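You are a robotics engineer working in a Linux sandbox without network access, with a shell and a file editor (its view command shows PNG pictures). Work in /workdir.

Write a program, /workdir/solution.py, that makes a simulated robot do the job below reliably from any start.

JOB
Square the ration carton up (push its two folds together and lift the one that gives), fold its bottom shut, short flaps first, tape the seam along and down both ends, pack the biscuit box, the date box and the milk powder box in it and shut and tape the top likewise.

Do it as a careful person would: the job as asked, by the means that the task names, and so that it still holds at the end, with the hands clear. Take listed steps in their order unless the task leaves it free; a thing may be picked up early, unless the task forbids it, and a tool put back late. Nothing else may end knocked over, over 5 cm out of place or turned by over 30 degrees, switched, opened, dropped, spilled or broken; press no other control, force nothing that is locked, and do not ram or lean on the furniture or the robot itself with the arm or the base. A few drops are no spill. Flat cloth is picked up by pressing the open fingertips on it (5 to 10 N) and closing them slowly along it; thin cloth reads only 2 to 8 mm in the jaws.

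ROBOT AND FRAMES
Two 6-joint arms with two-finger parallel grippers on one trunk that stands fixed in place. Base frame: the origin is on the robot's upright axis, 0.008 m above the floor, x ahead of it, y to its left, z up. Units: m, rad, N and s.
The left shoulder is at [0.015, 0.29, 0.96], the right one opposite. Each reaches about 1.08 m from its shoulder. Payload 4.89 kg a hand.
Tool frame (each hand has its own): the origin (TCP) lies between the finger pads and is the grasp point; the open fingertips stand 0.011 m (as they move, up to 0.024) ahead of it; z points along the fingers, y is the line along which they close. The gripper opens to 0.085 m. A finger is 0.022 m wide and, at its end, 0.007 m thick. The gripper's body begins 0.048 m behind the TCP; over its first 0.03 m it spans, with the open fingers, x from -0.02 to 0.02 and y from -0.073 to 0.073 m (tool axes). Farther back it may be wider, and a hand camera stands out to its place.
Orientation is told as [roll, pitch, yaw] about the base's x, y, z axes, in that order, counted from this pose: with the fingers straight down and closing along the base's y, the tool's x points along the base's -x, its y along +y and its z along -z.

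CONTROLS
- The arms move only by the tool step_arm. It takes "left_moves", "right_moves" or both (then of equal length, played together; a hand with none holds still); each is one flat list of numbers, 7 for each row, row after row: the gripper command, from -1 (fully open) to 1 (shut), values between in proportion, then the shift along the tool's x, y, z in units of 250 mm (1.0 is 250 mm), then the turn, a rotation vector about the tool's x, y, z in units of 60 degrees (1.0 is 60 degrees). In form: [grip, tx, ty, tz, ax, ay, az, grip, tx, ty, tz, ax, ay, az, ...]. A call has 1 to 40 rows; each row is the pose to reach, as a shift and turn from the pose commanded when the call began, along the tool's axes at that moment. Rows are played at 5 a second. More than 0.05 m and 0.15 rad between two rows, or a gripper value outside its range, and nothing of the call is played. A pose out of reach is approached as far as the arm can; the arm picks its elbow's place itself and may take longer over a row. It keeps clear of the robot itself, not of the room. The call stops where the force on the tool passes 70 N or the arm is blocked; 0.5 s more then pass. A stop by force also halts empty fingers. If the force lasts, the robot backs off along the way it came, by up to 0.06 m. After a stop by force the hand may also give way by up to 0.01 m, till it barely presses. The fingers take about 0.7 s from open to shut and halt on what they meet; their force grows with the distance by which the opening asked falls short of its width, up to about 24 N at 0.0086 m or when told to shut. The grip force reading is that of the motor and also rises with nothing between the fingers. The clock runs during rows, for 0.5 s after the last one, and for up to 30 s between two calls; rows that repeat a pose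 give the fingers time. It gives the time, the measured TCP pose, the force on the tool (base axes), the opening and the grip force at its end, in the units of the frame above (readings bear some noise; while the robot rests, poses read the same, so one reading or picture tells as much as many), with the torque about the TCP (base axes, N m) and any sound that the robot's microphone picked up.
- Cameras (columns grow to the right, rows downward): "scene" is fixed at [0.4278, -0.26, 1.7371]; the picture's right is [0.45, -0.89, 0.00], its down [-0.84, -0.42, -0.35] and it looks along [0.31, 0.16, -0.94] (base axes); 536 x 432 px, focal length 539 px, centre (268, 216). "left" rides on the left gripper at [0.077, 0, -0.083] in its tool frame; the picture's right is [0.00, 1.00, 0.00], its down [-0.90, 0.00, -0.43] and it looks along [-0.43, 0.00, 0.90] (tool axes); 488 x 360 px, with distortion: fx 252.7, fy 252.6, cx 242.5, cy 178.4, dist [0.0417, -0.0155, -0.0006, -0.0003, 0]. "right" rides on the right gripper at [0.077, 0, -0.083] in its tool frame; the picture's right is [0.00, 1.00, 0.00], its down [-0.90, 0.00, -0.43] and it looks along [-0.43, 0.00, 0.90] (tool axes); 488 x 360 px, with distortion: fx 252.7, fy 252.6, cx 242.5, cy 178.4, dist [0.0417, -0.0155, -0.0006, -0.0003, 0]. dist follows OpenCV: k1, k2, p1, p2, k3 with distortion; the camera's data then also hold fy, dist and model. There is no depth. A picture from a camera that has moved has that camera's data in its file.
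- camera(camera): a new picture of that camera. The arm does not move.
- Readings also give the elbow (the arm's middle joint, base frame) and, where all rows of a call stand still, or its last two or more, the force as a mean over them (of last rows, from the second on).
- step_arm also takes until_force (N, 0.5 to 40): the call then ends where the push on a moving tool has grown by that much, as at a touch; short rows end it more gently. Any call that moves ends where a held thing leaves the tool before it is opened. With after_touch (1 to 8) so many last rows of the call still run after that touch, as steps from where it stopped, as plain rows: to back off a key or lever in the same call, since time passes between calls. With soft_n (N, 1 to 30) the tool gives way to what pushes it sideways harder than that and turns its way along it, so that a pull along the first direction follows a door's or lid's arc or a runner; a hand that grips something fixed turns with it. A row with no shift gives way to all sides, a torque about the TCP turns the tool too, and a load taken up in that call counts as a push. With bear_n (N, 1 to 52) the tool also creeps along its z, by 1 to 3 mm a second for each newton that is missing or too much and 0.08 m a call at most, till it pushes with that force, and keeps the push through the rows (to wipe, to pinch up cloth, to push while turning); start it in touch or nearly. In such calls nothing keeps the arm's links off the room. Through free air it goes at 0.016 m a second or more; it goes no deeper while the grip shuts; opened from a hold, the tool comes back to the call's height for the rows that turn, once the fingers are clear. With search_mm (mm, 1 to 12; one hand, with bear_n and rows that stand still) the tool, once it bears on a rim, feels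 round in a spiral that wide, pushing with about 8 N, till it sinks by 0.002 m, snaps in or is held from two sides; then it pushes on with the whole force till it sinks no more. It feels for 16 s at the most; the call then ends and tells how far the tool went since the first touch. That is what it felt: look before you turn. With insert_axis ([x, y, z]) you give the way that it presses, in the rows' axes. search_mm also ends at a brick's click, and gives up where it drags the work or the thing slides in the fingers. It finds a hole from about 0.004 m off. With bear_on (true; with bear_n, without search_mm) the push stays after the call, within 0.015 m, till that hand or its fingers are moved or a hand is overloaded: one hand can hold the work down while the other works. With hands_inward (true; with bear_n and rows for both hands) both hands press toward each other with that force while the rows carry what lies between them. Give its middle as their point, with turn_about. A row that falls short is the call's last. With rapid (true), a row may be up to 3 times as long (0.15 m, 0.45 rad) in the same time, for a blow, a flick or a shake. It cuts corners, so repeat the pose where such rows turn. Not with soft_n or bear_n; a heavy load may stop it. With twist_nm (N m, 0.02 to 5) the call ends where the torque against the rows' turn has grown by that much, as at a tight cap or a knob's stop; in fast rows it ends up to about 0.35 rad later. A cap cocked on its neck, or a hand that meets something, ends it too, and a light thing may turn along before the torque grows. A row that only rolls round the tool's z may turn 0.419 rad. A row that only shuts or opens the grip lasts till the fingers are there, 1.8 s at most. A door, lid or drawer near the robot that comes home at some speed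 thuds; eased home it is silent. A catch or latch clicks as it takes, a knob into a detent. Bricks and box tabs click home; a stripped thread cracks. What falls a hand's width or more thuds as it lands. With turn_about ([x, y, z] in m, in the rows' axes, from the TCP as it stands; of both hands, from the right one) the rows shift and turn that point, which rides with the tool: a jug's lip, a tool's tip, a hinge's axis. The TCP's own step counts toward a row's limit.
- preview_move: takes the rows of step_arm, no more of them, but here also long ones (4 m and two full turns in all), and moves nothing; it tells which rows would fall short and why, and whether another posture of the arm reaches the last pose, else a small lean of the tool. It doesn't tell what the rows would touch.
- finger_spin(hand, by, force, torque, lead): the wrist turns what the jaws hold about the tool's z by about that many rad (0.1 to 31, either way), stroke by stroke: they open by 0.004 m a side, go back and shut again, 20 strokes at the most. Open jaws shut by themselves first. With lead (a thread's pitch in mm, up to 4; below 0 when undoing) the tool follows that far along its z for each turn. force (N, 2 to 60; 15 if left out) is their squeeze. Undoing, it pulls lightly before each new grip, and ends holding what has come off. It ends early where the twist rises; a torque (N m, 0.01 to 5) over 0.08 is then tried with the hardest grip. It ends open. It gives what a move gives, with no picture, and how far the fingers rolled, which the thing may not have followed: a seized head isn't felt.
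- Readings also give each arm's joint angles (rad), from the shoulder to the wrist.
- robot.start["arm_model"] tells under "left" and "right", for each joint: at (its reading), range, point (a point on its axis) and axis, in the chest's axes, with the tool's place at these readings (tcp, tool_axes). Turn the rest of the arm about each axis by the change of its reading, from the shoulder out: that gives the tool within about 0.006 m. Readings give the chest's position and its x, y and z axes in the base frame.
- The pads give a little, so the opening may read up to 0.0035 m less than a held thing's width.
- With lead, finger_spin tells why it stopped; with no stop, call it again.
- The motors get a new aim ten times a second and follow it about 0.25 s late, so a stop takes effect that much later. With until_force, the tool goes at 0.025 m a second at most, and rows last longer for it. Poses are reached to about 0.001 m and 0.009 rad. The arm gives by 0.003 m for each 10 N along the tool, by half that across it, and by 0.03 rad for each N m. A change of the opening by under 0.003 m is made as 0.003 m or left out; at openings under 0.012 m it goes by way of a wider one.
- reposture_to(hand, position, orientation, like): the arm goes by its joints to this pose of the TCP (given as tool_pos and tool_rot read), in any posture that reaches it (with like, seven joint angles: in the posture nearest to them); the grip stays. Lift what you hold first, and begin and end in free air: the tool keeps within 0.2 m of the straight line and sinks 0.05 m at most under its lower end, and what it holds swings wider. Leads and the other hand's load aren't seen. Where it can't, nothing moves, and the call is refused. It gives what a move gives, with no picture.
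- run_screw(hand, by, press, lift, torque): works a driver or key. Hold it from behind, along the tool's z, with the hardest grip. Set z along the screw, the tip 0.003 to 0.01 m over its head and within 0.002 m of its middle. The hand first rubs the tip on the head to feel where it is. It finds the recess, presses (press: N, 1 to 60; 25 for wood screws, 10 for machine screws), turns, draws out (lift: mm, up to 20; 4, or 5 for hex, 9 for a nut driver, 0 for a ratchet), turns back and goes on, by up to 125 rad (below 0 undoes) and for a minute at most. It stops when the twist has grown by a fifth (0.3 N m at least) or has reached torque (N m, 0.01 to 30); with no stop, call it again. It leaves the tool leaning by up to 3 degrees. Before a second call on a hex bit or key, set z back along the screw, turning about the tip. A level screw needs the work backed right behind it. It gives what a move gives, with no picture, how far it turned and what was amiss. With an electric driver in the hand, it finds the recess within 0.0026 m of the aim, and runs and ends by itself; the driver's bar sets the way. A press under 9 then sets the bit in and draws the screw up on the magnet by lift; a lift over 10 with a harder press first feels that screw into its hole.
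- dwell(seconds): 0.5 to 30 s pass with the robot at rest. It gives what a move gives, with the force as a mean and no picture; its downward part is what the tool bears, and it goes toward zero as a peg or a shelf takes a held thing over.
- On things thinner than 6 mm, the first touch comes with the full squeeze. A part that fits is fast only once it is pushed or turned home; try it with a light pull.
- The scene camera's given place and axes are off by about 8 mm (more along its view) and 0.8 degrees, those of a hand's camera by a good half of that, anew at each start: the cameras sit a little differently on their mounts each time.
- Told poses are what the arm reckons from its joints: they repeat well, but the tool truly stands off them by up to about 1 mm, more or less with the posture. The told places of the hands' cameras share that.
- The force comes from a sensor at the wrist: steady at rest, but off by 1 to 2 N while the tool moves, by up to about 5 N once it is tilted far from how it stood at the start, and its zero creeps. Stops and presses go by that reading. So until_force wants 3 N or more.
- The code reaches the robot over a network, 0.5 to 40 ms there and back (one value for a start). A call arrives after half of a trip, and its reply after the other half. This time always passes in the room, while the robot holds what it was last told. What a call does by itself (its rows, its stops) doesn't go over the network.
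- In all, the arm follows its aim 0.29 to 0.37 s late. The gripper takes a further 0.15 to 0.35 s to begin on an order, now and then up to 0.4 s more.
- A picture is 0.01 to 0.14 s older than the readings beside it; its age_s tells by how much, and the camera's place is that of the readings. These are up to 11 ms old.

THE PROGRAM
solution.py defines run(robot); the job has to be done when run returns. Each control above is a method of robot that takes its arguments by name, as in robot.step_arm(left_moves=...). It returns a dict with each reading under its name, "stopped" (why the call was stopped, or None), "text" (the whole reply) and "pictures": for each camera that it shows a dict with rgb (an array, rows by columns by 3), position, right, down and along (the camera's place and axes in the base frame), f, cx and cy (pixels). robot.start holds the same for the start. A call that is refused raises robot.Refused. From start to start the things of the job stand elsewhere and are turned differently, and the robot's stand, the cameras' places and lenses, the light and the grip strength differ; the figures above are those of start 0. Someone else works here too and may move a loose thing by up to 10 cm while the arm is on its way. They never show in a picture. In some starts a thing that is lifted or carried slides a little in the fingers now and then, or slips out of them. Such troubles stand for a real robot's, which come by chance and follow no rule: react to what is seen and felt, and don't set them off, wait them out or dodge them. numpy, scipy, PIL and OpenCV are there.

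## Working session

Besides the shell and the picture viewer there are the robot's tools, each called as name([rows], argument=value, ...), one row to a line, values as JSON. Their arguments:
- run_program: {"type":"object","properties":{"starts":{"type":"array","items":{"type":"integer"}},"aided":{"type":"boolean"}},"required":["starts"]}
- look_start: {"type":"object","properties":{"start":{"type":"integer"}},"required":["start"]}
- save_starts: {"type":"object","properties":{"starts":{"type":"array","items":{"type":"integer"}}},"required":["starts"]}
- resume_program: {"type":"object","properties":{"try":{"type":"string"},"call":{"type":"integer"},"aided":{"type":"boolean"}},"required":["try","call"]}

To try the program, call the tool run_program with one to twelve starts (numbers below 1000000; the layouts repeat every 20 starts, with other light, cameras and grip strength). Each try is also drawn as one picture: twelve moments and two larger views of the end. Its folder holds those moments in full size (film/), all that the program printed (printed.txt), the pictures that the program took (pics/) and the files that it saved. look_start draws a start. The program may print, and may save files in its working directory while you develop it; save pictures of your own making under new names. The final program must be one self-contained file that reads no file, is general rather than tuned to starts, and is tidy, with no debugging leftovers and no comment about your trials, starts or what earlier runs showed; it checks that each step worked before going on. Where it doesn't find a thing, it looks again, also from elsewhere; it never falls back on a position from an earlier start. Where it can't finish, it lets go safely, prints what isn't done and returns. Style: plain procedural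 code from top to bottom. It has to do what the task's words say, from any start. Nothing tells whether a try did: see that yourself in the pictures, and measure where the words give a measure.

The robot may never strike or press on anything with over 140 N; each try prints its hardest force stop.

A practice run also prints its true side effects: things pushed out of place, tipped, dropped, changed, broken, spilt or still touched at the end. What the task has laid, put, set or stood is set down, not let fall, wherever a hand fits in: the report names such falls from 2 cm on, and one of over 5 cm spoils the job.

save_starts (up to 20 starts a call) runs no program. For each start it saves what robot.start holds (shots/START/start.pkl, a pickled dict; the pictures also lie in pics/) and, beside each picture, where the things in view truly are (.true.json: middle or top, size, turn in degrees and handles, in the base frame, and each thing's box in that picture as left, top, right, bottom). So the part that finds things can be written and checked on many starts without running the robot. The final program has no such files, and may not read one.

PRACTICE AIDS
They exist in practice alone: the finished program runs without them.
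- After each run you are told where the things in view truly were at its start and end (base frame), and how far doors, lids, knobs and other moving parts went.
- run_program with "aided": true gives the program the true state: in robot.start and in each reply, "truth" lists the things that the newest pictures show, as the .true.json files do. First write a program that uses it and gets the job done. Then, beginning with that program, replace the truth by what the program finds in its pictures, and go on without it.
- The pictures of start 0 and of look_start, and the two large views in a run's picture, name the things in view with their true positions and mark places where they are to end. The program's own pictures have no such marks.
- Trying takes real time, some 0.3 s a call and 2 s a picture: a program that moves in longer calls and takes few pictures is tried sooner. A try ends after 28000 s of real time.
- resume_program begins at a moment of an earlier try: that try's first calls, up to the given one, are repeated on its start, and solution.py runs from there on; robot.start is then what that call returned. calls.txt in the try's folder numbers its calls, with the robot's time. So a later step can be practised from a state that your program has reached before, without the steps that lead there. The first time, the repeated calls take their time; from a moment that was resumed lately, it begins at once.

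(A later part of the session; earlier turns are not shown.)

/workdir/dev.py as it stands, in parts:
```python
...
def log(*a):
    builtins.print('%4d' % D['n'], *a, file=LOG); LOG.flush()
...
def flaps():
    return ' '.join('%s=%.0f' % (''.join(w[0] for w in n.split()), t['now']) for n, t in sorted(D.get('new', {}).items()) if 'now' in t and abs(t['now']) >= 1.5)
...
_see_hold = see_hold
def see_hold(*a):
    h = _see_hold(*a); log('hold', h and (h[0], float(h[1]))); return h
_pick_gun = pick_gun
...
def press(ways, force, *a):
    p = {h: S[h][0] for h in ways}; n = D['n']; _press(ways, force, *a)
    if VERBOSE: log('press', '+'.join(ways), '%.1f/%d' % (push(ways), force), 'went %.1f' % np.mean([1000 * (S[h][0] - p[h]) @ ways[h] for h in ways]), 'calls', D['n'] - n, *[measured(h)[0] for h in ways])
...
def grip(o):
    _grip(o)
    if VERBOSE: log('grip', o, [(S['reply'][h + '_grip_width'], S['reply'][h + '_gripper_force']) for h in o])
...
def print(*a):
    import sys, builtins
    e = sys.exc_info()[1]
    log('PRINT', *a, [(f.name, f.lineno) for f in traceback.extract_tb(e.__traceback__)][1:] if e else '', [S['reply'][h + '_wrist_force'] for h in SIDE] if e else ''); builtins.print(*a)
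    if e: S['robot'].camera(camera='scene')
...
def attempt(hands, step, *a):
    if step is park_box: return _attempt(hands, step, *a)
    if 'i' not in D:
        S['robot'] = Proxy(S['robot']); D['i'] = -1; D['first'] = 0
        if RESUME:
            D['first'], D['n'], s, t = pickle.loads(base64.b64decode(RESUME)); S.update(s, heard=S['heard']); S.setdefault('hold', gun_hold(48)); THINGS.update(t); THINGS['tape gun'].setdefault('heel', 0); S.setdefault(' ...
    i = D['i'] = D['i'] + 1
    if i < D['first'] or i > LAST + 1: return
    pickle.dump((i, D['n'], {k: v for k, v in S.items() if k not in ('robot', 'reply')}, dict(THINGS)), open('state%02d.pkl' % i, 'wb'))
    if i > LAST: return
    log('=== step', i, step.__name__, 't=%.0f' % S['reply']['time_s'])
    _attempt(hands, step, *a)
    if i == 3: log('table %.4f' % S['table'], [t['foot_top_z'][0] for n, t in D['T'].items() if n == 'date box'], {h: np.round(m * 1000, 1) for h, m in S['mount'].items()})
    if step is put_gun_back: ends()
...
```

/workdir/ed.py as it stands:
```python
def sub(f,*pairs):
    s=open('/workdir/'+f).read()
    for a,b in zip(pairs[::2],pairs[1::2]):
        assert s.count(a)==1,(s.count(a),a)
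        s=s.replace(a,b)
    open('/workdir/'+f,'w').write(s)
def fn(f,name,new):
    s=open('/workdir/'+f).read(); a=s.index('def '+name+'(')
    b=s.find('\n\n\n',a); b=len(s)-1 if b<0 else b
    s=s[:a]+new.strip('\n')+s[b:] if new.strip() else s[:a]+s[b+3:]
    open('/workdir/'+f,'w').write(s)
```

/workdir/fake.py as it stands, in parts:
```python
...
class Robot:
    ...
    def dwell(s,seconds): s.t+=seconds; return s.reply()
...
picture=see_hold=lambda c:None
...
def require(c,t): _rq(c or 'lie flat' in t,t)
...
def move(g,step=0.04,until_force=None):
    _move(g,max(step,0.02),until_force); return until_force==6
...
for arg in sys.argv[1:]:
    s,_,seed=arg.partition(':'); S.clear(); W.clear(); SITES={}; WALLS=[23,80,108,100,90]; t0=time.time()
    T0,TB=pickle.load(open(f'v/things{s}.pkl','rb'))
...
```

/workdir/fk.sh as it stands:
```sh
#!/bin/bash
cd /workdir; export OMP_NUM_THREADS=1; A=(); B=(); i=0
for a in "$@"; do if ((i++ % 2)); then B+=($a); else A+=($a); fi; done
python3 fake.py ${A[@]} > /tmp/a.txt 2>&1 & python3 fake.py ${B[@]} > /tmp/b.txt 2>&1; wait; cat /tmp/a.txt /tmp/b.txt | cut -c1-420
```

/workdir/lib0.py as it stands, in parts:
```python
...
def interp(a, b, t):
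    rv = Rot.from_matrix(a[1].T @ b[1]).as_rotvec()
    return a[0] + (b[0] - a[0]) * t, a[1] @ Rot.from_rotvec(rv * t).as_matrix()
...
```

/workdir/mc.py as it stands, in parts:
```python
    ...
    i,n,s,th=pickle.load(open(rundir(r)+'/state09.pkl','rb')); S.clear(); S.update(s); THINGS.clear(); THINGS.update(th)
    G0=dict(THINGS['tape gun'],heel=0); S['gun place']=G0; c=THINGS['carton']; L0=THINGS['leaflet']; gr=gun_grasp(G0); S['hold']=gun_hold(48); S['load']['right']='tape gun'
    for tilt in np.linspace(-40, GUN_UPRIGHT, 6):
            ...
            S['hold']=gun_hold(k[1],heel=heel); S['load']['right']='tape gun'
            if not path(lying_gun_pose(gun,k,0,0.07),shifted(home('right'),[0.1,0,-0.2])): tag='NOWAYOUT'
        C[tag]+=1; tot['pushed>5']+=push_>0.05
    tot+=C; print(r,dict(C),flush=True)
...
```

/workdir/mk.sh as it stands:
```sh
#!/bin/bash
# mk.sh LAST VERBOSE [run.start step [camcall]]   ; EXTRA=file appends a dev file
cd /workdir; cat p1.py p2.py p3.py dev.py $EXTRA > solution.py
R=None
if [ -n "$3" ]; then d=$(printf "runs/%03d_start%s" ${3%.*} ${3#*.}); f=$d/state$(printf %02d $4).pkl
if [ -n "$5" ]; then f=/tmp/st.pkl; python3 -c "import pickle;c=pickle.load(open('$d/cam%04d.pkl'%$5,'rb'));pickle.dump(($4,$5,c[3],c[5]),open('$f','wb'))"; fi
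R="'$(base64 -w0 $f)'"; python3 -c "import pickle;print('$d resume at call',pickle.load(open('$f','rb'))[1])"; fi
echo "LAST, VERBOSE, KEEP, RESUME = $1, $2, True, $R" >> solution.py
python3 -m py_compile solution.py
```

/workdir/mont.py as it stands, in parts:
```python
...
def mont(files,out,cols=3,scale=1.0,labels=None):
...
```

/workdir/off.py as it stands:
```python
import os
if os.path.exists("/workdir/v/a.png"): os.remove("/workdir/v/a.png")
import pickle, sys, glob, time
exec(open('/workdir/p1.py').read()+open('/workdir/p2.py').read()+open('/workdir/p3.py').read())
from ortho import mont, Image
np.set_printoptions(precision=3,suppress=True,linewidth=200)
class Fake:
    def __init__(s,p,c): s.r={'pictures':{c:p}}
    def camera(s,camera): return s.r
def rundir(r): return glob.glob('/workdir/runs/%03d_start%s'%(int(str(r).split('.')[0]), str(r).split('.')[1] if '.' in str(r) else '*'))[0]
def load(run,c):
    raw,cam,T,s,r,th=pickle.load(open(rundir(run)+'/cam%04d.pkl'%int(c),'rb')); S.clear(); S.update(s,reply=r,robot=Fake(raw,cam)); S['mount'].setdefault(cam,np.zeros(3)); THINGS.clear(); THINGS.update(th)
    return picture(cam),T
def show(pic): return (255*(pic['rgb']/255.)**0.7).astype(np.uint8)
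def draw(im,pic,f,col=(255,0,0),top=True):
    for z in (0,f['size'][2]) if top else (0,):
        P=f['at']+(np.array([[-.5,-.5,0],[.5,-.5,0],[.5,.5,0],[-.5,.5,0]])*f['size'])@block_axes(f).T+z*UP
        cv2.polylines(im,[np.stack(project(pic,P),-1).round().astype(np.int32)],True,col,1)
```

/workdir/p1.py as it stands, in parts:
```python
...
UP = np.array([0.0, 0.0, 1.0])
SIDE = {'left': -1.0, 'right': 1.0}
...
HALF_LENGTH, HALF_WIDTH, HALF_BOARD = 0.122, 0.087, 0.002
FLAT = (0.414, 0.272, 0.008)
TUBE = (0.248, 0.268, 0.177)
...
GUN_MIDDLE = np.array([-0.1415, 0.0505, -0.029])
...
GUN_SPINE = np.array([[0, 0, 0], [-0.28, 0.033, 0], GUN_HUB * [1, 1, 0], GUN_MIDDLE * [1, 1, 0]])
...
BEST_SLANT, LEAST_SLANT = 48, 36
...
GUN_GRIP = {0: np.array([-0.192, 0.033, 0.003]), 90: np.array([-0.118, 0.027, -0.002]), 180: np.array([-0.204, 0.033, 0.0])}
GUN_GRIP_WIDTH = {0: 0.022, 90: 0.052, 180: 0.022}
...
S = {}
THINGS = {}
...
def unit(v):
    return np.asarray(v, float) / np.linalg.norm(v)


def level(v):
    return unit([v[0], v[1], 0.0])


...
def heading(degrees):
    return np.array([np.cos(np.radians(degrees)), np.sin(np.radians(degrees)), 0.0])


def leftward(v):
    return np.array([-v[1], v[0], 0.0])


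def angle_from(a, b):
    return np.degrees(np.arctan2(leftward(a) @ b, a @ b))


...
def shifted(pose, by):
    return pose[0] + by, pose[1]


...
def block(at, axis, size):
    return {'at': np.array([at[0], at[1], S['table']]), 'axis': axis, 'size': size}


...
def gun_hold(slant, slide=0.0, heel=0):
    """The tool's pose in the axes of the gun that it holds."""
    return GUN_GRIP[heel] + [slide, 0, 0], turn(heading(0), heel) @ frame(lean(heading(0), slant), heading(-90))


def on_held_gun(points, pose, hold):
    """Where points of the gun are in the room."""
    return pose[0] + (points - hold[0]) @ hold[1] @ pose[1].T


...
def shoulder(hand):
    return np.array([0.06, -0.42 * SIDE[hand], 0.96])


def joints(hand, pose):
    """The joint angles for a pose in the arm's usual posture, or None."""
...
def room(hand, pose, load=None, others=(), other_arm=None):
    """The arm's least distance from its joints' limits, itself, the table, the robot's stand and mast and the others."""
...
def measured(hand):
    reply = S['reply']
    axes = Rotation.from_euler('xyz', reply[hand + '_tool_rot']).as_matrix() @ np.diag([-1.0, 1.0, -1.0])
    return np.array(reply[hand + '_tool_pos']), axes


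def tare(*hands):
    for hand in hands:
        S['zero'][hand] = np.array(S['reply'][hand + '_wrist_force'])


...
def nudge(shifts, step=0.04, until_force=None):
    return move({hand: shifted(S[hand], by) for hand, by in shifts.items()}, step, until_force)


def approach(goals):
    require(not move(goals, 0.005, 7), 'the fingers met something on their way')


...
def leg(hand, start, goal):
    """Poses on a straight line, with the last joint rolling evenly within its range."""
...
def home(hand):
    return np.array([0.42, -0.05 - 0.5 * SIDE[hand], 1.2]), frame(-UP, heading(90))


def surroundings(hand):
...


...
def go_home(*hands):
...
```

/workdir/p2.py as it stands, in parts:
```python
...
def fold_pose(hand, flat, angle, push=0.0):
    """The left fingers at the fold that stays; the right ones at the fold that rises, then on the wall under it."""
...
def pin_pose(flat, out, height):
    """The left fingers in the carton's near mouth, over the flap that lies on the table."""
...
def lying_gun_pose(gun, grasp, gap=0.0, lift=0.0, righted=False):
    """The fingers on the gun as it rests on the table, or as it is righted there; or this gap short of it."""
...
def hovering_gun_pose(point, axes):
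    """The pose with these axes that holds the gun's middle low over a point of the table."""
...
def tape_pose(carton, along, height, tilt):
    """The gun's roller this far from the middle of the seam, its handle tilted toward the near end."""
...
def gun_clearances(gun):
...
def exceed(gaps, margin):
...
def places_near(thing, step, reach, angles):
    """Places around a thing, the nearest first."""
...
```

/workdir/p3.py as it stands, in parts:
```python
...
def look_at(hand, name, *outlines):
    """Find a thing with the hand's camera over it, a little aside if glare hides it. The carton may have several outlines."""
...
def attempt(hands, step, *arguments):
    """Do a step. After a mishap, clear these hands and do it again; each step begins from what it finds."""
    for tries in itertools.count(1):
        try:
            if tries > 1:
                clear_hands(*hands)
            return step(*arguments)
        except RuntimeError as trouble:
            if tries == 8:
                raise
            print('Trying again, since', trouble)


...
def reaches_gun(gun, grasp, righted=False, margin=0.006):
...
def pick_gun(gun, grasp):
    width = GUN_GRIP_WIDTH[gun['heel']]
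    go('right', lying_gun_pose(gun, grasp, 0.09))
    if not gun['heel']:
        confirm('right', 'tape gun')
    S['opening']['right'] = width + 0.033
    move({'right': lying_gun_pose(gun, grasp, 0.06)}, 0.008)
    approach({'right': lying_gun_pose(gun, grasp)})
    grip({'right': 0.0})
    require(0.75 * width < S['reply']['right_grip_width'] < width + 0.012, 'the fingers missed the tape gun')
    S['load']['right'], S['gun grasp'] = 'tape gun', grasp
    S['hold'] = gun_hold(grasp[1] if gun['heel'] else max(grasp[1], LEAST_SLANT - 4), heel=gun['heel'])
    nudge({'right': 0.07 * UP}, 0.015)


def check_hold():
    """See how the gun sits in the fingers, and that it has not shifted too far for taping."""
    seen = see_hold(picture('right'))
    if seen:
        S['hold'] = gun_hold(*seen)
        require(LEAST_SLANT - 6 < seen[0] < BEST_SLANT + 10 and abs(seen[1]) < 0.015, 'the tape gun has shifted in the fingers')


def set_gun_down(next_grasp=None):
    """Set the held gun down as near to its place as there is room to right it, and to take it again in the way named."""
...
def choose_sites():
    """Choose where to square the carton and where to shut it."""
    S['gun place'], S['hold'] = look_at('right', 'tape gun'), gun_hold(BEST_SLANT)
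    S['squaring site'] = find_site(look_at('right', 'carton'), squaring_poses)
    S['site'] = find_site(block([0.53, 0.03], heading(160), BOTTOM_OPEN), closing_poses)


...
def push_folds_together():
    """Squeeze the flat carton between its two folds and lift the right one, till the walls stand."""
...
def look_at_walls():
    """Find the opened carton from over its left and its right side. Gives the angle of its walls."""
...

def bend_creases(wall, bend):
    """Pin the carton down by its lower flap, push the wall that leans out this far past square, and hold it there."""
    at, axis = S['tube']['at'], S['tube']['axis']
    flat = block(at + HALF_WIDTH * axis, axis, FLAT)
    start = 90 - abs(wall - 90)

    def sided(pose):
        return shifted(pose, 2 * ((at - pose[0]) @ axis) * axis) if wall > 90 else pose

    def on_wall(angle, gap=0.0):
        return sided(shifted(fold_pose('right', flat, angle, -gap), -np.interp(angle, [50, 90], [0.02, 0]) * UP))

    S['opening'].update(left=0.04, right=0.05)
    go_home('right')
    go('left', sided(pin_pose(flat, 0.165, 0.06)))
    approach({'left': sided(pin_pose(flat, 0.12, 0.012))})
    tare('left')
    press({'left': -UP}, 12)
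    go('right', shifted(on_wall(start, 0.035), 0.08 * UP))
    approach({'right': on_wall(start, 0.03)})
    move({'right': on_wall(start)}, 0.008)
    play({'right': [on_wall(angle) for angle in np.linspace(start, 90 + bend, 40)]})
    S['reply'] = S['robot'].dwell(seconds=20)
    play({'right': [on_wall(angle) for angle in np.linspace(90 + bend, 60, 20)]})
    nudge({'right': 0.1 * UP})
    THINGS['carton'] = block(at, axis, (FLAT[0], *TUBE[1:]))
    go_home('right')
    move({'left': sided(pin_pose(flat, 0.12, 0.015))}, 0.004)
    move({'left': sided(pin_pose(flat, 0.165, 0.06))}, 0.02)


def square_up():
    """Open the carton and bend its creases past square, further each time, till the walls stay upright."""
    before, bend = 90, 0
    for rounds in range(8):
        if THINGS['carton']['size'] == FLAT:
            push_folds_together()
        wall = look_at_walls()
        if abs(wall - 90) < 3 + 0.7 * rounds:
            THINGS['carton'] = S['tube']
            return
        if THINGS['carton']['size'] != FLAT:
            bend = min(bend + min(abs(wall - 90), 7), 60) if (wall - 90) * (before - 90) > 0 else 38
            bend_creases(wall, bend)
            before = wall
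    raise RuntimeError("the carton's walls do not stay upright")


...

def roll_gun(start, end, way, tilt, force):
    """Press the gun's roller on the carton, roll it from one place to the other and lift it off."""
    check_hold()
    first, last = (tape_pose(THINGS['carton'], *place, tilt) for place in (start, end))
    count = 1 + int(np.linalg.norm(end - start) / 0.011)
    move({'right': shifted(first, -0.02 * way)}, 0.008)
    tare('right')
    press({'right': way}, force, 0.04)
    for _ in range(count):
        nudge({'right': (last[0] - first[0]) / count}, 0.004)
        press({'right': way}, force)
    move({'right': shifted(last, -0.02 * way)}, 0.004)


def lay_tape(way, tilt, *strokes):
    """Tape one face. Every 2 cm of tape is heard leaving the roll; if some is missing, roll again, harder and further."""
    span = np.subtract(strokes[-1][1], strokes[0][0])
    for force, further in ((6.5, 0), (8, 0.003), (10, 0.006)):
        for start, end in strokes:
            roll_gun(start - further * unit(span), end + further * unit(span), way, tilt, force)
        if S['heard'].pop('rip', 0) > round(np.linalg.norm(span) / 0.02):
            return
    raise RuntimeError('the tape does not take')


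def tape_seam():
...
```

```bash
cd /workdir && cat > t.py <<'EOF'
from off import *
import off
class Got(Exception): pass
PATH=[]
def play(p,*a): PATH[:]=p['right']; raise Got
off.play=play
_go=off.go
def go(h,g):
    a=surroundings(h); print('go',S[h][0],g[0],joints(h,S[h]),joints(h,g),room(h,S[h],*a),room(h,g,*a)); _go(h,g)
off.go=go
ims=[]
for r,c in (('66.55',658),('66.49',272)):
    pic,T=load(r,c); ims.append(Image.fromarray(show(pic)))
    try: set_gun_down()
    except Got:
        a=surroundings('right')
        for p in PATH[:14]: print(p[0],on_held_gun(GUN_SPINE[0],p,S['hold']),'%.3f %.3f'%(room('right',p,a[0],a[1]),room('right',p,a[0],(),a[2])))
    except RuntimeError as e: print(e)
ims.append(Image.fromarray(show(load('66.55',660)[0])))
mont(ims,'v/a.png',3,0.9,['55a','49','55b'])
EOF
python3 t.py
```

```text
go [0.265 0.132 1.015] [ 0.647 -0.541  0.841] [ 1.269  0.415  2.149  3.592  2.325 -0.693] [-0.699  0.545  2.277  3.363  0.896  2.338] -0.007999999999999983 0.04414433108079302
[0.265 0.132 1.047] [0.385 0.067 0.911] -0.008 0.045
[0.265 0.132 1.079] [0.385 0.067 0.943] -0.005 0.039
[0.265 0.132 1.111] [0.385 0.067 0.975] 0.020 0.029
[0.265 0.132 1.143] [0.385 0.067 1.007] 0.050 0.025
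[0.265 0.132 1.175] [0.385 0.067 1.039] 0.051 0.015
[0.265 0.132 1.207] [0.385 0.067 1.071] 0.051 0.012
[0.265 0.132 1.238] [0.385 0.067 1.102] 0.051 0.003
[0.265 0.132 1.27 ] [0.385 0.067 1.134] 0.051 0.001
[0.265 0.132 1.302] [0.385 0.067 1.166] 0.051 -0.007
[0.273 0.118 1.293] [0.386 0.058 1.149] 0.058 0.011
[0.281 0.104 1.283] [0.387 0.05  1.132] 0.065 0.030
[0.288 0.091 1.274] [0.388 0.042 1.116] 0.074 0.049
[0.296 0.077 1.265] [0.389 0.035 1.101] 0.071 0.069
[0.304 0.063 1.255] [0.389 0.028 1.086] 0.067 0.067
go [ 0.734 -0.632  0.831] [ 0.718 -0.541  0.844] [-0.713  0.702  1.947  3.224  0.922  2.391] [-0.766  0.848  1.541  1.072  0.234  1.753] 0.03699999999999998 0.010269695379843735
no clear way for the right hand
```

View /workdir/v/a.png

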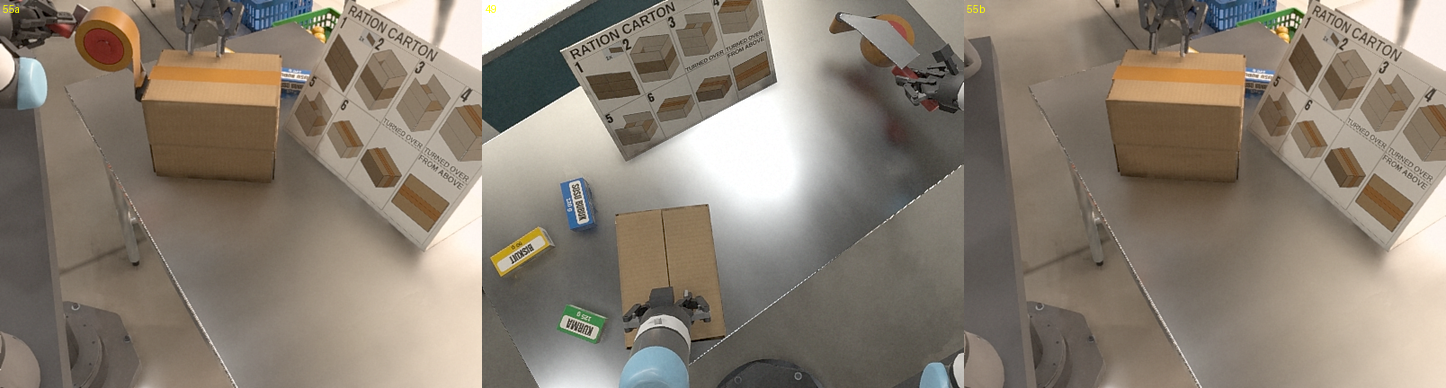

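```bash
cd /workdir && cat > x_b.py <<'EOF'
_play = play
def play(paths, until_force=None):
    if list(paths) != ['right'] or len(paths['right']) != 40: return _play(paths, until_force)
    for i in range(0, 44, 4):
        r = S['reply']; S['robot'].camera(camera='scene'); t = D['new'].get('inside', D['new'].get('ration carton'))
        log(i, measured('right')[0], r['right_wrist_force'], measured('left')[0], r['left_wrist_force'], flaps(), t and (t.get('centre') or t.get('top')))
        if i < 40: _play({'right': paths['right'][i:i + 4]})
    raise SystemExit
EOF
grep -n "walls" runs/066_start78/log.txt | head -1; ls runs/066_start78/cam01[12]*; EXTRA=x_b.py ./mk.sh 6 1 66.78 6 123
```

```text
62: 123 walls [ 0.492 -0.045] -90.1 wall 19.8 None 
runs/066_start78/cam0121.pkl
runs/066_start78/cam0123.pkl
runs/066_start78 resume at call 123
```

resume_program(try="runs/066_start78", call=123, aided=true)

```text
start 78: the program ran to its end; ended at 325 s after 35 calls; force stops 0; side effects: ration carton right is still touched; ration carton front bottom is still touched; ration carton right bottom is still touched; picture: runs/067_start78/film.png
truly, at the start (base frame, m): ration carton middle [0.474, -0.043, 0.748], turned -90.0 degrees; biscuit box middle [0.426, 0.159, 0.764], turned -143.0 degrees; ration carton inside top [0.43, -0.043, 0.834], turned -90.0 degrees; date box middle [0.552, 0.279, 0.762], turned -138.0 degrees; milk powder box middle [0.695, 0.204, 0.766], turned 22.0 degrees; ration carton back top flap middle [0.569, -0.213, 0.757], turned to 0.0 degrees (shut 90.0, open 0.0); leaflet middle [0.869, -0.126, 0.879], turned -90.0 degrees; ration carton back wall middle [0.475, -0.213, 0.757], turned to 178.0 degrees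 (shut 90.0, open 0.0); red tape gun middle [0.505, -0.484, 0.775], turned 10.0 degrees; ration carton front top flap middle [0.568, -0.043, 0.748], turned to 0.0 degrees (shut 90.0, open 0.0); ration carton left top flap middle [0.564, -0.008, 0.755], turned to 0.0 degrees (shut 90.0, open 0.0); ration carton back bottom flap middle [0.381, -0.213, 0.757], turned to 0.0 degrees (shut 90.0, open 0.0); ration carton left wall middle [0.474, -0.008, 0.755], turned to 2.0 degrees (shut 90.0, open 0.0)
truly, at the end (base frame, m): ration carton middle [0.491, -0.038, 0.748], turned -90.0 degrees; biscuit box middle [0.385, 0.239, 0.764], turned -143.0 degrees; date box middle [0.552, 0.279, 0.762], turned -138.0 degrees; milk powder box middle [0.773, 0.2, 0.766], turned 24.0 degrees; ration carton right bottom flap middle [0.401, -0.111, 0.82], turned to -1.6 degrees (shut 90.0, open 0.0); ration carton front bottom flap middle [0.397, -0.039, 0.748], turned to -0.0 degrees (shut 90.0, open 0.0); ration carton right wall middle [0.491, -0.109, 0.819], turned to 126.0 degrees (shut 90.0, open 0.0); ration carton right top flap middle [0.581, -0.109, 0.819], turned to -0.0 degrees (shut 90.0, open 0.0); ration carton back wall middle [0.49, 0.062, 0.889], turned to 54.0 degrees (shut 90.0, open 0.0); ration carton front top flap middle [0.585, -0.038, 0.748], turned to 0.2 degrees (shut 90.0, open 0.0); ration carton back top flap middle [0.584, 0.063, 0.889], turned to 0.0 degrees (shut 90.0, open 0.0); ration carton back bottom flap middle [0.396, 0.061, 0.889], turned to 0.0 degrees (shut 90.0, open 0.0); ration carton left wall middle [0.49, 0.133, 0.817], turned to 126.0 degrees (shut 90.0, open 0.0); ration carton left bottom flap middle [0.4, 0.133, 0.817], turned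 to 0.0 degrees (shut 90.0, open 0.0); ration carton left top flap middle [0.58, 0.134, 0.817], turned to 0.0 degrees (shut 90.0, open 0.0); leaflet middle [0.869, -0.126, 0.879], turned -90.0 degrees
truly, parts that move: ration carton back top flap turns from 90 (shut) to 0 (open) degrees: 0 at the start, 0 to 0 on the way, 0 at the end; ration carton back wall turns from 90 (shut) to 0 (open) degrees: 178 at the start, 54 to 178 on the way, 54 at the end; ration carton front top flap turns from 90 (shut) to 0 (open) degrees: 0 at the start, 0 to 0.2 on the way, 0.2 at the end; ration carton left top flap turns from 90 (shut) to 0 (open) degrees: 0 at the start, 0 to 0 on the way, 0 at the end; ration carton back bottom flap turns from 90 (shut) to 0 (open) degrees: 0 at the start, 0 to 0 on the way, 0 at the end; ration carton left wall turns from 90 (shut) to 0 (open) degrees: 2 at the start, 2 to 126 on the way, 126 at the end; ration carton front bottom flap turns from 90 (shut) to 0 (open) degrees: 0 at the start, 0 to 0.1 on the way, -0 at the end; ration carton left bottom flap turns from 90 (shut) to 0 (open) degrees: 0 at the start, 0 to 0 on the way, 0 at the end
```

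```bash
cd /workdir && cut -c1-190 runs/067*/log.txt
```

```text
 123 === step 6 square_up t=275
 127 walls [ 0.492 -0.044] -90.2 wall 20.0 ERR [4. 1.] mm -0.2 deg bw=157
 134 press left 12.2/12 went 12.0 calls 4 [ 0.364 -0.096  0.773]
 138 0 [ 0.491 -0.339  0.8  ] [0.4, 0.4, -0.6] [ 0.364 -0.096  0.773] [0.3, 0.1, 14.6] bw=157 lw=23 [0.447, -0.04, 0.834]
 140 4 [ 0.491 -0.329  0.823] [0.2, 0.2, -0.8] [ 0.364 -0.096  0.773] [-0.2, 0.6, 14.5] bw=157 lw=23 [0.447, -0.04, 0.834]
 142 8 [ 0.492 -0.313  0.852] [0.6, -7.0, 3.2] [ 0.364 -0.096  0.773] [-0.2, 0.7, 14.6] bw=146 lw=34 [0.446, -0.039, 0.834]
 144 12 [ 0.491 -0.289  0.874] [1.1, -4.0, 2.0] [ 0.364 -0.096  0.773] [-0.7, 1.6, 14.6] bw=134 lw=46 [0.446, -0.038, 0.834]
 146 16 [ 0.491 -0.261  0.893] [-0.8, -1.4, -0.1] [ 0.364 -0.096  0.773] [-0.7, 1.4, 14.4] bw=122 lw=58 [0.446, -0.038, 0.834]
 148 20 [ 0.491 -0.23   0.908] [0.2, -1.8, 0.3] [ 0.364 -0.096  0.773] [-0.4, 1.2, 14.6] bw=110 lw=70 [0.446, -0.038, 0.834]
 150 24 [ 0.491 -0.198  0.915] [1.0, -0.9, -0.8] [ 0.364 -0.096  0.773] [-1.0, 1.8, 14.9] bw=99 lw=81 [0.446, -0.038, 0.834]
 152 28 [ 0.491 -0.166  0.917] [0.0, -1.1, 0.0] [ 0.364 -0.096  0.773] [-0.6, 1.5, 14.4] bw=88 lw=92 [0.446, -0.038, 0.834]
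 154 32 [ 0.492 -0.138  0.913] [-0.3, -1.5, 0.6] [ 0.364 -0.096  0.773] [-0.7, 1.2, 14.5] bw=76 lw=104 rw=104 [0.446, -0.038, 0.834]
 156 36 [ 0.492 -0.112  0.904] [0.6, -1.1, 0.2] [ 0.364 -0.096  0.773] [-0.5, 1.3, 14.8] bw=65 lw=115 rw=115 [0.446, -0.038, 0.834]
 158 40 [ 0.492 -0.088  0.889] [0.2, -0.9, 0.9] [ 0.364 -0.096  0.773] [-1.2, 1.6, 14.3] bw=54 lw=126 rbf=-2 rw=126 [0.446, -0.038, 0.834]
```

```bash
cd /workdir && for d in runs/064* runs/066*; do echo "$d $(grep -E ' hold \(|pick gun' $d/log.txt | awk '{ if ($2=="pick") printf "[%s ", $5; else printf "%s", $3}' | tr -d '(' | cut -c1-90) $(grep 'table 0' $d/log.txt | sed 's/.*right.: array//')"; done; grep -B1 -A32 "taped (\[(0.01" runs/066_start54/log.txt | tail -33 | cut -c1-100 | head -24
```

```text
runs/064_start42 [48, 47,47,47,47,47,[48, [48, 46,46,46,46,46, ([-3. , -4.9, -0.9])}
runs/064_start43 [48, 47,47,47,45,46,46,[48, 47,47,47,46,46, ([-1.6, -3.8, -0.5])}
runs/064_start44 [48, 43,43,43,42,42,43,[48, 44,44,43,42,42,42,[48, 43,43,43,42,42, ([-1.8,  1.9, -0.5])}
runs/064_start45 [48, 46,45,46,44,44,45,[48, 46,45,45,45,45, ([-0. ,  3.4, -0. ])}
runs/064_start46 [48, 45,44,45,44,44,[48, 45,45,45,45,44, ([3. , 3.8, 0.9])}
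runs/064_start51 [48, 49,49,49,48,48,48,[48, 48,49,48,47,47, ([ 0.5, -4.3,  0.2])}
runs/064_start53 [48, 48,48,48,48,48,[48, 48,48,49,48,48, ([-1.9,  1.2, -0.6])}
runs/064_start58  ([-2.1, -1.3, -0.6])}
runs/066_start40 [48, 47,47,47,46,46,[48, 46,47,46,46,46, ([-2.1,  1.1, -0.7])}
runs/066_start47 [20, [48, 43,43,43,43,43,[48, 46,46,45,44,44,[20, [20,  ([-0.8,  4.9, -0.2])}
runs/066_start49 [48, [48, [48,  ([ 2.3, -2.6,  0.7])}
runs/066_start50 [48, 45,45,45,45,45,[48, 45,45,45,45,45, ([2.5, 1.8, 0.8])}
runs/066_start52 [48, 44,44,44,42,43,[48, 44,44,44,43,43, ([-5.4, -0.3, -1.7])}
runs/066_start54 [48, 44,44,44,42,42,[48, 45,44,44,44,43,43,44, ([-3.8, -0.7, -1.2])}
runs/066_start55 [48, [48, 43,43,43,43,43,43,43,43,43,[48, 42,42,42,42,42,42,41,41,41,41,41,[48, 43,43,43,4 ([1. , 2.6, 0.3])}
runs/066_start56 [48, [48, [48, [48, [48, [36, 42,42,42,40,41,[48, 46,46,46,46,45, ([-4.2,  3. , -1.3])}
runs/066_start57 [48, 39,39,39,[48, 41,40,40,[48, 40,40,40,[48, 41,41,41,[48, 39,41,41,[48, 38,38,40,[48, 4 ([-3.8,  0.9, -1.1])}
runs/066_start78 [36, 40,40,40,[48, [48, 51,51,51,51,51,[48, 51,51,51,51,51,[48, 50,50,50,50,50,50,50,50,50 ([0.7, 0.8, 0.2])}
 395 see carton [0.525 0.02 ]  165 h0.187 fit 0.69  
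 399 grip {'left': 0.012, 'right': 0.012} [(0.0116, 0.1), (0.0119, 0.0)]
 400 grip {'left': 0.0, 'right': 0.0} [(0.0036, 20.5), (0.0036, 20.6)]
--
 629 press right 6.2/6 went 0.0 calls 0 [0.468 0.029 1.038]
 630 taped ([(0.01, 0), (0.112, 0)],) -5 (0, 48, 0) hold 44 0.004 calls 22
 633 hold (44, 0.004)
 639    ['heard: rip'] [-4.0, -0.1, -2.6]
 640 press right 6.0/6 went 11.5 calls 6 [0.273 0.1   0.966]
 641 press right 5.7/6 went 0.0 calls 0 [0.273 0.1   0.961]
 643 hold (43, 0.004)
 650 press right 6.1/6 went 10.6 calls 6 [0.272 0.1   0.946]
 651 press right 6.9/6 went 0.0 calls 0 [0.272 0.1   0.939]
 652 press right 6.1/6 went 0.0 calls 0 [0.272 0.1   0.93 ]
 654 hold (43, 0.004)
 660 press right 7.1/8 went 10.8 calls 5 [0.272 0.1   0.969]
 662 press right 7.4/8 went 0.6 calls 1 [0.273 0.1   0.959]
 664 hold (44, 0.004)
 669    ['heard: rip'] [-3.6, 0.6, -2.6]
 672 press right 8.0/8 went 12.2 calls 7 [0.273 0.099 0.949]
 673 press right 7.0/8 went 0.0 calls 0 [0.273 0.1   0.942]
 674    ['heard: rip'] [-5.8, 1.2, -0.7]
 676 press right 7.7/8 went 1.2 calls 2 [0.274 0.1   0.934]
 677    ['heard: snap, rip'] [-7.5, 1.5, -1.1]
```

```bash
cd /workdir && cat > e.py <<'EOF'
from ed import *
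fn('p3.py','bend_creases','''
def bend_creases(wall, bend):
    """Pin the carton down by its lower flap, push the wall that leans out this far past square, and hold it there."""
    at, axis = S['tube']['at'], S['tube']['axis']
    flat = block(at + HALF_WIDTH * axis, axis, FLAT)

    def on_wall(angle, gap):
        return shifted(fold_pose('right', flat, angle, -gap), -np.interp(angle, [50, 90], [0.02, 0]) * UP)

    S['opening'].update(left=0.04, right=0.05)
    go_home('right')
    go('left', pin_pose(flat, 0.165, 0.06))
    approach({'left': pin_pose(flat, 0.12, 0.012)})
    tare('left')
    press({'left': -UP}, 14)
    go('right', shifted(on_wall(wall, 0.035), 0.08 * UP))
    approach({'right': on_wall(wall, 0.025)})
    move({'right': on_wall(wall, -0.014)}, 0.0015, 3)
    gap = (S['right'][0] - on_wall(wall, 0)[0]) @ axis
    play({'right': [on_wall(angle, np.interp(angle, [55, 100], [gap, 0])) for angle in np.linspace(wall, 90 + bend, 40)]})
    S['reply'] = S['robot'].dwell(seconds=20)
    play({'right': [on_wall(angle, 0) for angle in np.linspace(90 + bend, 60, 20)]})
    nudge({'right': 0.1 * UP})
    THINGS['carton'] = block(at, axis, (FLAT[0], *TUBE[1:]))
    go_home('right')
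    move({'left': pin_pose(flat, 0.12, 0.015)}, 0.004)
    move({'left': pin_pose(flat, 0.165, 0.06)}, 0.02)
''')
fn('p3.py','square_up','''
def square_up():
    """Open the carton and bend its creases past square, further each time, till the walls stay upright."""
    bend = 38
    for rounds in range(8):
        if THINGS['carton']['size'] == FLAT:
            push_folds_together()
        wall = look_at_walls()
        if wall > 87 - 0.7 * rounds:
            THINGS['carton'] = S['tube']
            return
        if THINGS['carton']['size'] != FLAT:
            bend = min(bend + 90 - wall, 44) if wall > 60 else bend
            bend_creases(wall, bend)
    raise RuntimeError("the carton's walls do not stay upright")
''')
fn('p3.py','roll_gun','''
def roll_gun(start, end, way, tilt, force, aside):
    """Press the gun's roller on the carton, roll it from one place to the other and lift it off."""
    check_hold()
    carton = THINGS['carton']
    first, last = (shifted(tape_pose(carton, *place, tilt), aside * leftward(carton['axis'])) for place in (start, end))
    count = 1 + int(np.linalg.norm(end - start) / 0.011)
    move({'right': shifted(first, -0.02 * way)}, 0.008)
    tare('right')
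    press({'right': way}, force, 0.04)
    for _ in range(count):
        nudge({'right': (last[0] - first[0]) / count}, 0.004)
        press({'right': way}, force)
    move({'right': shifted(last, -0.02 * way)}, 0.004)
''')
fn('p3.py','lay_tape','''
def lay_tape(way, tilt, *strokes):
    """Tape one face. Each 2 cm is heard leaving the roll; if any is missing, roll again: harder, further, to either side."""
    span = np.subtract(strokes[-1][1], strokes[0][0])
    for force, further, aside in ((6.5, 0, 0), (8, 0.003, 0), (7, 0.003, 0.01), (7, 0.005, -0.01)):
        for start, end in strokes:
            roll_gun(start - further * unit(span), end + further * unit(span), way, tilt, force, aside)
        if S['heard'].pop('rip', 0) > round(np.linalg.norm(span) / 0.02):
            return
    raise RuntimeError('the tape does not take')
''')
fn('p3.py','check_hold','''
def check_hold():
    """See how the gun has shifted in the fingers since they closed on it, and that this is not too far for taping."""
    seen = see_hold(picture('right'))
    if seen:
        slant, slide = seen - S['hold error']
        S['hold'] = gun_hold(slant, slide)
        require(LEAST_SLANT - 6 < slant < BEST_SLANT + 10 and abs(slide) < 0.015, 'the tape gun has shifted in the fingers')
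''')
sub('p3.py',"""    nudge({'right': 0.07 * UP}, 0.015)


def check_hold""","""    seen = not gun['heel'] and not grasp[0] and see_hold(picture('right'))
    if seen:
        S['hold error'] = np.subtract(seen, (grasp[1], 0))
    nudge({'right': 0.07 * UP}, 0.015)


def check_hold""",
"S['gun place'], S['hold'] = look_at('right', 'tape gun'), gun_hold(BEST_SLANT)","S['gun place'], S['hold'], S['hold error'] = look_at('right', 'tape gun'), gun_hold(BEST_SLANT), np.zeros(2)")
fn('p1.py','go','''
def route(hand, goal):
    """Poses through free air to the goal, by the first of some ways that keeps clear of everything; or None."""
    start, around = S[hand], surroundings(hand)
    ends = room(hand, start, *around), room(hand, goal, *around)
    ways = [[]]
    for back, height in itertools.product((0, 0.06, -0.08), S['table'] + np.array([0.16, 0.26, 0.36, 0.46, 0.56])):
        a, b = (shifted(pose, max(height - pose[0][2], 0.01) * UP + back * level(shoulder(hand) - pose[0])) for pose in (start, goal))
        ways += [[a], [b], [a, b]]
    detours = home(hand), shifted(home(hand), [0.15, 0.25 * SIDE[hand], 0])
    ways += [way[:1] + [detour] + way[1:] for detour in detours for way in ways]
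    ways += [[shifted(start, 0.07 * heading(angle))] + way for way in ways[:16] for angle in range(0, 360, 45)]
    best, least_lack = None, np.inf
    for way in ways:
        legs = [leg(hand, a, b) for a, b in zip([start] + way, way + [goal])]
        if all(legs):
            path = sum(legs, [])
            rooms, ramp = np.array([room(hand, pose, *around) for pose in path]), 0.002 * np.arange(len(path))
            lack = (np.minimum(np.minimum(ends[0] + ramp, ends[1] + ramp[::-1]), 0.03) - rooms).max()
            if lack < least_lack and rooms.min() > min(*ends, 0.004) - 0.008:
                best, least_lack = path + [goal], lack
            if least_lack < 0.005:
                break
    return best


def go(hand, goal):
    path = route(hand, goal)
    require(path, 'no clear way for the %s hand' % hand)
    play({hand: path})
    if np.linalg.norm(measured(hand)[0] - goal[0]) > 0.0015:
        S[hand] = measured(hand)[0], goal[1]
        move({hand: goal})
''')
fn('p3.py','set_gun_down','''
def gun_places(next_grasp):
    """Where the held gun can be righted, set down and taken again in the way named; the nearest to its place first."""
    heel, grasp = THINGS['tape gun']['heel'], S['gun grasp']
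    places = [dict(place, heel=heel) for place in places_near(S['gun place'], 0.03, 0.21, range(-120, 121, 15))]
    free = min(0.01, *gun_clearances(S['gun place'])) - 0.001
    for swing, place in itertools.product((1.5, np.pi, np.inf) if heel else [np.inf], places):
        if reaches_gun(place, grasp, True) and exceed(gun_clearances(place), free) and \\
                (heel or not next_grasp or reaches_gun(place, next_grasp, margin=0.015)):
            pose = lying_gun_pose(place, grasp, righted=True)
            if max(abs(joints('right', pose) - joints('right', S['right']))) < swing:
                yield place, hovering_gun_pose(place['at'], pose[1])


def set_gun_down(next_grasp=None):
    """Lay the held gun down; back where it was taken from if there is no way to a better place."""
    heel, grasp = THINGS['tape gun']['heel'], S['gun grasp']
    place = next((place for place, over in itertools.islice(gun_places(next_grasp), 12) if route('right', over)), None)
    place, righted = place or THINGS['tape gun'], bool(place)
    pose = lying_gun_pose(place, grasp, 0, -0.012, righted)
    go('right', hovering_gun_pose(place['at'], pose[1]))
    require(move({'right': pose}, 0.003, 6) or heel, 'the tape gun did not come down on the table')
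    THINGS['tape gun'], S['load']['right'] = place, None
    grip({'right': GUN_GRIP_WIDTH[heel] + 0.033})
    move({'right': lying_gun_pose(place, grasp, 0.09, 0, righted)}, 0.015)
''')
sub('p3.py',"if tries == 8:","if tries == 12:")
sub('dev.py',"S.setdefault('hold', gun_hold(48));","S.setdefault('hold', gun_hold(48)); S.setdefault('hold error', np.zeros(2));",
"h = _see_hold(*a); log('hold', h and (h[0], float(h[1]))); return h",
"""h = _see_hold(*a); t = D.get('new', {}).get('red tape gun'); e = ''
    if t:
        v = (np.array(t['centre']) - measured('right')[0]) @ measured('right')[1]; m = GUN_MIDDLE * [1, 1, 0] - GUN_GRIP[0]
        e = 'TRUE %.1f %.4f' % (np.degrees(np.arctan2(v[2], abs(v[0])) + np.arctan2(m[2], m[0])), m[0] - np.hypot(v[0], v[2])), v, t.get('tilt'), t.get('yaw')
    log('hold', h and (h[0], float(h[1])), *e); return h""")
sub('fake.py',"WALLS=[23,80,108,100,90]","WALLS=[23,80,90]")
EOF
python3 e.py; sed -i 's/^ims.append(Image.fromarray(show(load.*//; s/^mont.*//' t.py; time python3 t.py | cut -c1-170;  ./fk.sh 0 1 2 3 4 5 6 7 8 9 10 11 12 13 14 15 16 17 18 | cut -c1-150 | sed 's/{s.*parks/parks/'
```

```text
go [0.265 0.132 1.015] [ 0.647 -0.541  0.841] [ 1.269  0.415  2.149  3.592  2.325 -0.693] [-0.699  0.545  2.277  3.363  0.896  2.338] -0.007999999999999983 0.044144331080
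[0.265 0.132 1.046] [0.385 0.067 0.91 ] -0.008 0.045
[0.265 0.132 1.078] [0.385 0.067 0.942] -0.005 0.040
[0.265 0.132 1.109] [0.385 0.067 0.973] 0.018 0.030
[0.265 0.132 1.14 ] [0.385 0.067 1.004] 0.047 0.026
[0.265 0.132 1.171] [0.385 0.067 1.035] 0.051 0.016
[0.265 0.132 1.202] [0.385 0.067 1.066] 0.051 0.013
[0.275 0.117 1.202] [0.389 0.051 1.061] 0.064 0.030
[0.286 0.102 1.202] [0.393 0.035 1.056] 0.077 0.047
[0.297 0.087 1.202] [0.395 0.02  1.05 ] 0.079 0.065
[0.307 0.072 1.202] [0.397 0.005 1.045] 0.073 0.073
[0.318 0.057 1.202] [ 0.398 -0.01   1.04 ] 0.066 0.066
[0.328 0.043 1.202] [ 0.398 -0.024  1.035] 0.059 0.059
[0.339 0.028 1.202] [ 0.398 -0.038  1.031] 0.052 0.052
[0.349 0.013 1.202] [ 0.397 -0.052  1.026] 0.045 0.045
go [ 0.734 -0.632  0.831] [ 0.724 -0.556  0.844] [-0.713  0.702  1.947  3.224  0.922  2.391] [-0.743  1.006  1.192  0.757  0.469  1.621] 0.03699999999999998 0.02299999999
[ 0.733 -0.628  0.832] [ 0.92  -0.539  0.838] 0.039 0.039
[ 0.733 -0.624  0.833] [ 0.915 -0.527  0.844] 0.041 0.041
[ 0.732 -0.619  0.834] [ 0.91  -0.516  0.851] 0.042 0.042
[ 0.732 -0.615  0.834] [ 0.906 -0.507  0.859] 0.044 0.044
[ 0.731 -0.611  0.835] [ 0.902 -0.498  0.866] 0.046 0.046
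[ 0.731 -0.607  0.836] [ 0.898 -0.492  0.873] 0.047 0.047
[ 0.73  -0.602  0.836] [ 0.895 -0.486  0.88 ] 0.048 0.048
[ 0.73  -0.598  0.837] [ 0.894 -0.482  0.886] 0.048 0.048
[ 0.729 -0.594  0.838] [ 0.893 -0.48   0.891] 0.047 0.047
[ 0.728 -0.59   0.838] [ 0.894 -0.479  0.894] 0.046 0.046
[ 0.728 -0.585  0.839] [ 0.896 -0.478  0.895] 0.043 0.043
[ 0.727 -0.581  0.84 ] [ 0.898 -0.478  0.894] 0.039 0.039
[ 0.727 -0.577  0.84 ] [ 0.9   -0.476  0.892] 0.035 0.035
[ 0.726 -0.573  0.841] [ 0.901 -0.473  0.888] 0.031 0.031
0 parks: 3, gun: [(0, 48, 0)@0.00, (0, 48, 0)@0.00]} t=1029 cpu=12
2 parks: 3, gun: [(0, 48, 0)@0.00, (0, 48, 0)@0.00]} t=1036 cpu=10
4 parks: 3, gun: [(0, 48, 8)@0.00, (0, 48, 8)@0.00]} t=954 cpu=30
6 parks: 2, gun: [(0, 48, 0)@0.00, (0, 48, 0)@0.00]} t=1021 cpu=10
8 parks: 3, gun: [(0, 48, 0)@0.00, (0, 48, 0)@0.00]} t=953 cpu=11
10 parks: 3, gun: [(0, 48, 0)@0.00, (0, 48, 0)@0.00]} t=943 cpu=9
12 parks: 3, gun: [(0, 48, 0)@0.00, (0, 48, 0)@0.00]} t=977 cpu=11
14 parks: 3, gun: [(0, 48, 0)@0.00, (0, 48, 0)@0.00]} t=932 cpu=11
16 parks: 2, gun: [(0, 48, 0)@0.00, (0, 48, 0)@0.00]} t=927 cpu=29
18 parks: 2, gun: [(0, 32, -8)@0.00, (0, 48, 0)@0.08, (0, 48, 0)@0.07, (0, 32, -8)@0.07]} t=9
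1 parks: 3, gun: [(0, 44, 0)@0.00, (0, 44, 0)@0.00]} t=959 cpu=18 
      stand (0.0, 'put_gun_back:1163/set_gun_down:1142')
3 parks: 2, gun: [(0, 48, 0)@0.00, (0, 48, 0)@0.00]} t=944 cpu=11
5 parks: 2, gun: [(0, 40, 4)@0.00, (0, 40, 4)@0.00]} t=914 cpu=34 
      leaflet (0.001, 'tip_carton:1332/tip_over:1313')
7 parks: 2, gun: [(0, 20, 0)@0.00, (0, 48, 0)@0.14, (0, 48, 0)@0.11, (0, 20, 0)@0.11]} t=993 
      stand (-0.005, 'put_gun_back:1163/set_gun_down:1142')
9 parks: 3, gun: [(0, 48, 0)@0.00, (0, 48, 0)@0.00]} t=976 cpu=8
11 parks: 2, gun: [(0, 48, -8)@0.00, (0, 48, -8)@0.00]} t=964 cpu=33
13 parks: 3, gun: [(0, 48, 0)@0.00, (0, 48, 0)@0.00]} t=982 cpu=38 
      back leftsquare_up (-0.195, 'square_up:1289/look_at_walls:1242/go:391') 
      back leftshut_flaps (-0.219, 'shut_flaps:1379')
15 parks: 3, gun: [(0, 48, 0)@0.00, (0, 48, 0)@0.00]} t=954 cpu=16
17 parks: 3, gun: [(0, 48, 0)@0.00, (0, 48, 0)@0.00]} t=964 cpu=16
real	0m24.528s
user	0m24.549s
sys	0m0.083s
```

```bash
cd /workdir && cat > e.py <<'EOF'
from ed import *
sub('mc.py',"""            if not path(lying_gun_pose(gun,k,0,0.07),shifted(home('right'),[0.1,0,-0.2])): tag='NOWAYOUT'
""","""            S['right']=lying_gun_pose(gun,k,0,0.07); S['gun grasp']=k
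            j=next((j for j,(pl,ov) in enumerate(itertools.islice(gun_places(None),12)) if route('right',ov)),None)
            if j is None: tag='NOPLACE%d'%heel; pickle.dump((dict(S),dict(THINGS)),open('v/np%s.pkl'%r,'wb'))
            elif j: tag='later'
""","S['gun place']=G0;","S['gun place']=G0; S['load']=dict(left=None,right=None);")
EOF
python3 e.py; export OMP_NUM_THREADS=1; (timeout 560 python3 mc.py 66.40 66.47 66.49 66.50 66.52 66.54 66.55 66.56) > /tmp/a.txt 2>&1 & (timeout 560 python3 mc.py 64.42 64.43 64.44 64.45 64.46 64.51 64.53 66.57 66.78) > /tmp/b.txt 2>&1; wait; cat /tmp/a.txt /tmp/b.txt
```

```text
66.40 {'plain': 33, 'later': 6, 'NOPLACE90': 1}
66.47 {'plain': 37, 'off': 1, 'tilt': 1, 'LEAF180': 1}
66.49 {'plain': 27, 'tilt': 2, 'later': 6, 'off': 4, 'CARTON180': 1}
66.50 {'plain': 38, 'off': 2}
66.52 {'plain': 37, 'tilt': 1, 'REACH90': 1, 'CARTON180': 1}
64.42 {'plain': 32, 'NOPLACE180': 1, 'later': 5, 'tilt': 2}
64.43 {'plain': 38, 'NOPLACE180': 1, 'tilt': 1}
64.44 {'plain': 38, 'tilt': 2}
64.45 {'plain': 36, 'tilt': 1, 'NOPLACE180': 2, 'off': 1}
64.46 {'plain': 32, 'later': 5, 'CARTON0': 1, 'tilt': 1, 'off': 1}
64.51 {'plain': 36, 'off': 2, 'tilt': 1, 'REACH0': 1}
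64.53 {'off': 9, 'plain': 31}
```

```bash
cd /workdir && cat > t.py <<'EOF'
from off import *
for f in sorted(glob.glob('v/np*.pkl')):
    s,th=pickle.load(open(f,'rb')); S.clear(); S.update(s); THINGS.clear(); THINGS.update(th); a=surroundings('right'); g=THINGS['tape gun']
    t=time.time(); L=list(itertools.islice(gun_places(None),300))
    print(f,g['at'][:2],'%.0f'%angle_from(heading(0),g['axis']),g['heel'],S['gun grasp'],joints('right',S['right']),'%.3f'%room('right',S['right'],*a),len(L),'%.0fs'%(time.time()-t))
    for pl,ov in L[:12:6]: print('    ',ov[0],joints('right',ov),'%.3f'%room('right',ov,*a),bool(leg('right',S['right'],ov)))
    ok=[j for j,(pl,ov) in enumerate(L) if (p:=leg('right',S['right'],ov))]
    ok2=[j for j,(pl,ov) in enumerate(L) if (p:=leg('right',S['right'],ov)) and min(room('right',q,*a) for q in p)>0]
    print('    leg',ok[:5],len(ok),'clear',ok2[:5],len(ok2))
EOF
python3 t.py
```

```text
v/np64.42.pkl [ 0.83  -0.314] -97 180 (0, 48, 4) [ 0.251  1.164  0.64   1.478  2.357 -1.126] 0.037 88 7s
     [ 0.872 -0.433  0.856] [-0.487  1.187  0.783  0.645  0.241  1.746] 0.012 False
     [ 0.902 -0.463  0.856] [-0.502  1.34   0.462  0.463  0.256  1.731] 0.017 False
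    leg [13, 15, 16, 29, 30] 28 clear [] 0
v/np64.43.pkl [ 0.908 -0.17 ] -118 180 (24, -8, -4) [ 0.227  1.099  0.78   2.278  1.761 -0.847] -0.038 0 6s
    leg [] 0 clear [] 0
v/np64.45.pkl [ 0.775 -0.043] -83 180 (12, -4, 0) [ 0.385  0.901  1.115  2.236  1.558 -1.312] 0.024 0 10s
    leg [] 0 clear [] 0
v/np66.40.pkl [0.331 0.143] 108 90 (-12, 48, -8) [0.712 0.449 2.16  3.266 0.973 2.232] 0.006 300 9s
     [ 1.008 -0.475  0.856] [-0.421  1.218  0.729  2.15   0.569  2.622] 0.023 True
     [ 0.948 -0.407  0.856] [-0.377  1.104  0.869  1.831  0.562  2.214] 0.023 True
    leg [0, 1, 2, 3, 4] 300 clear [] 0
v/np66.57.pkl [0.322 0.105] -121 180 (24, -4, 8) [ 1.012  0.56   1.746  2.449  1.972 -0.196] 0.017 0 8s
    leg [] 0 clear [] 0
```

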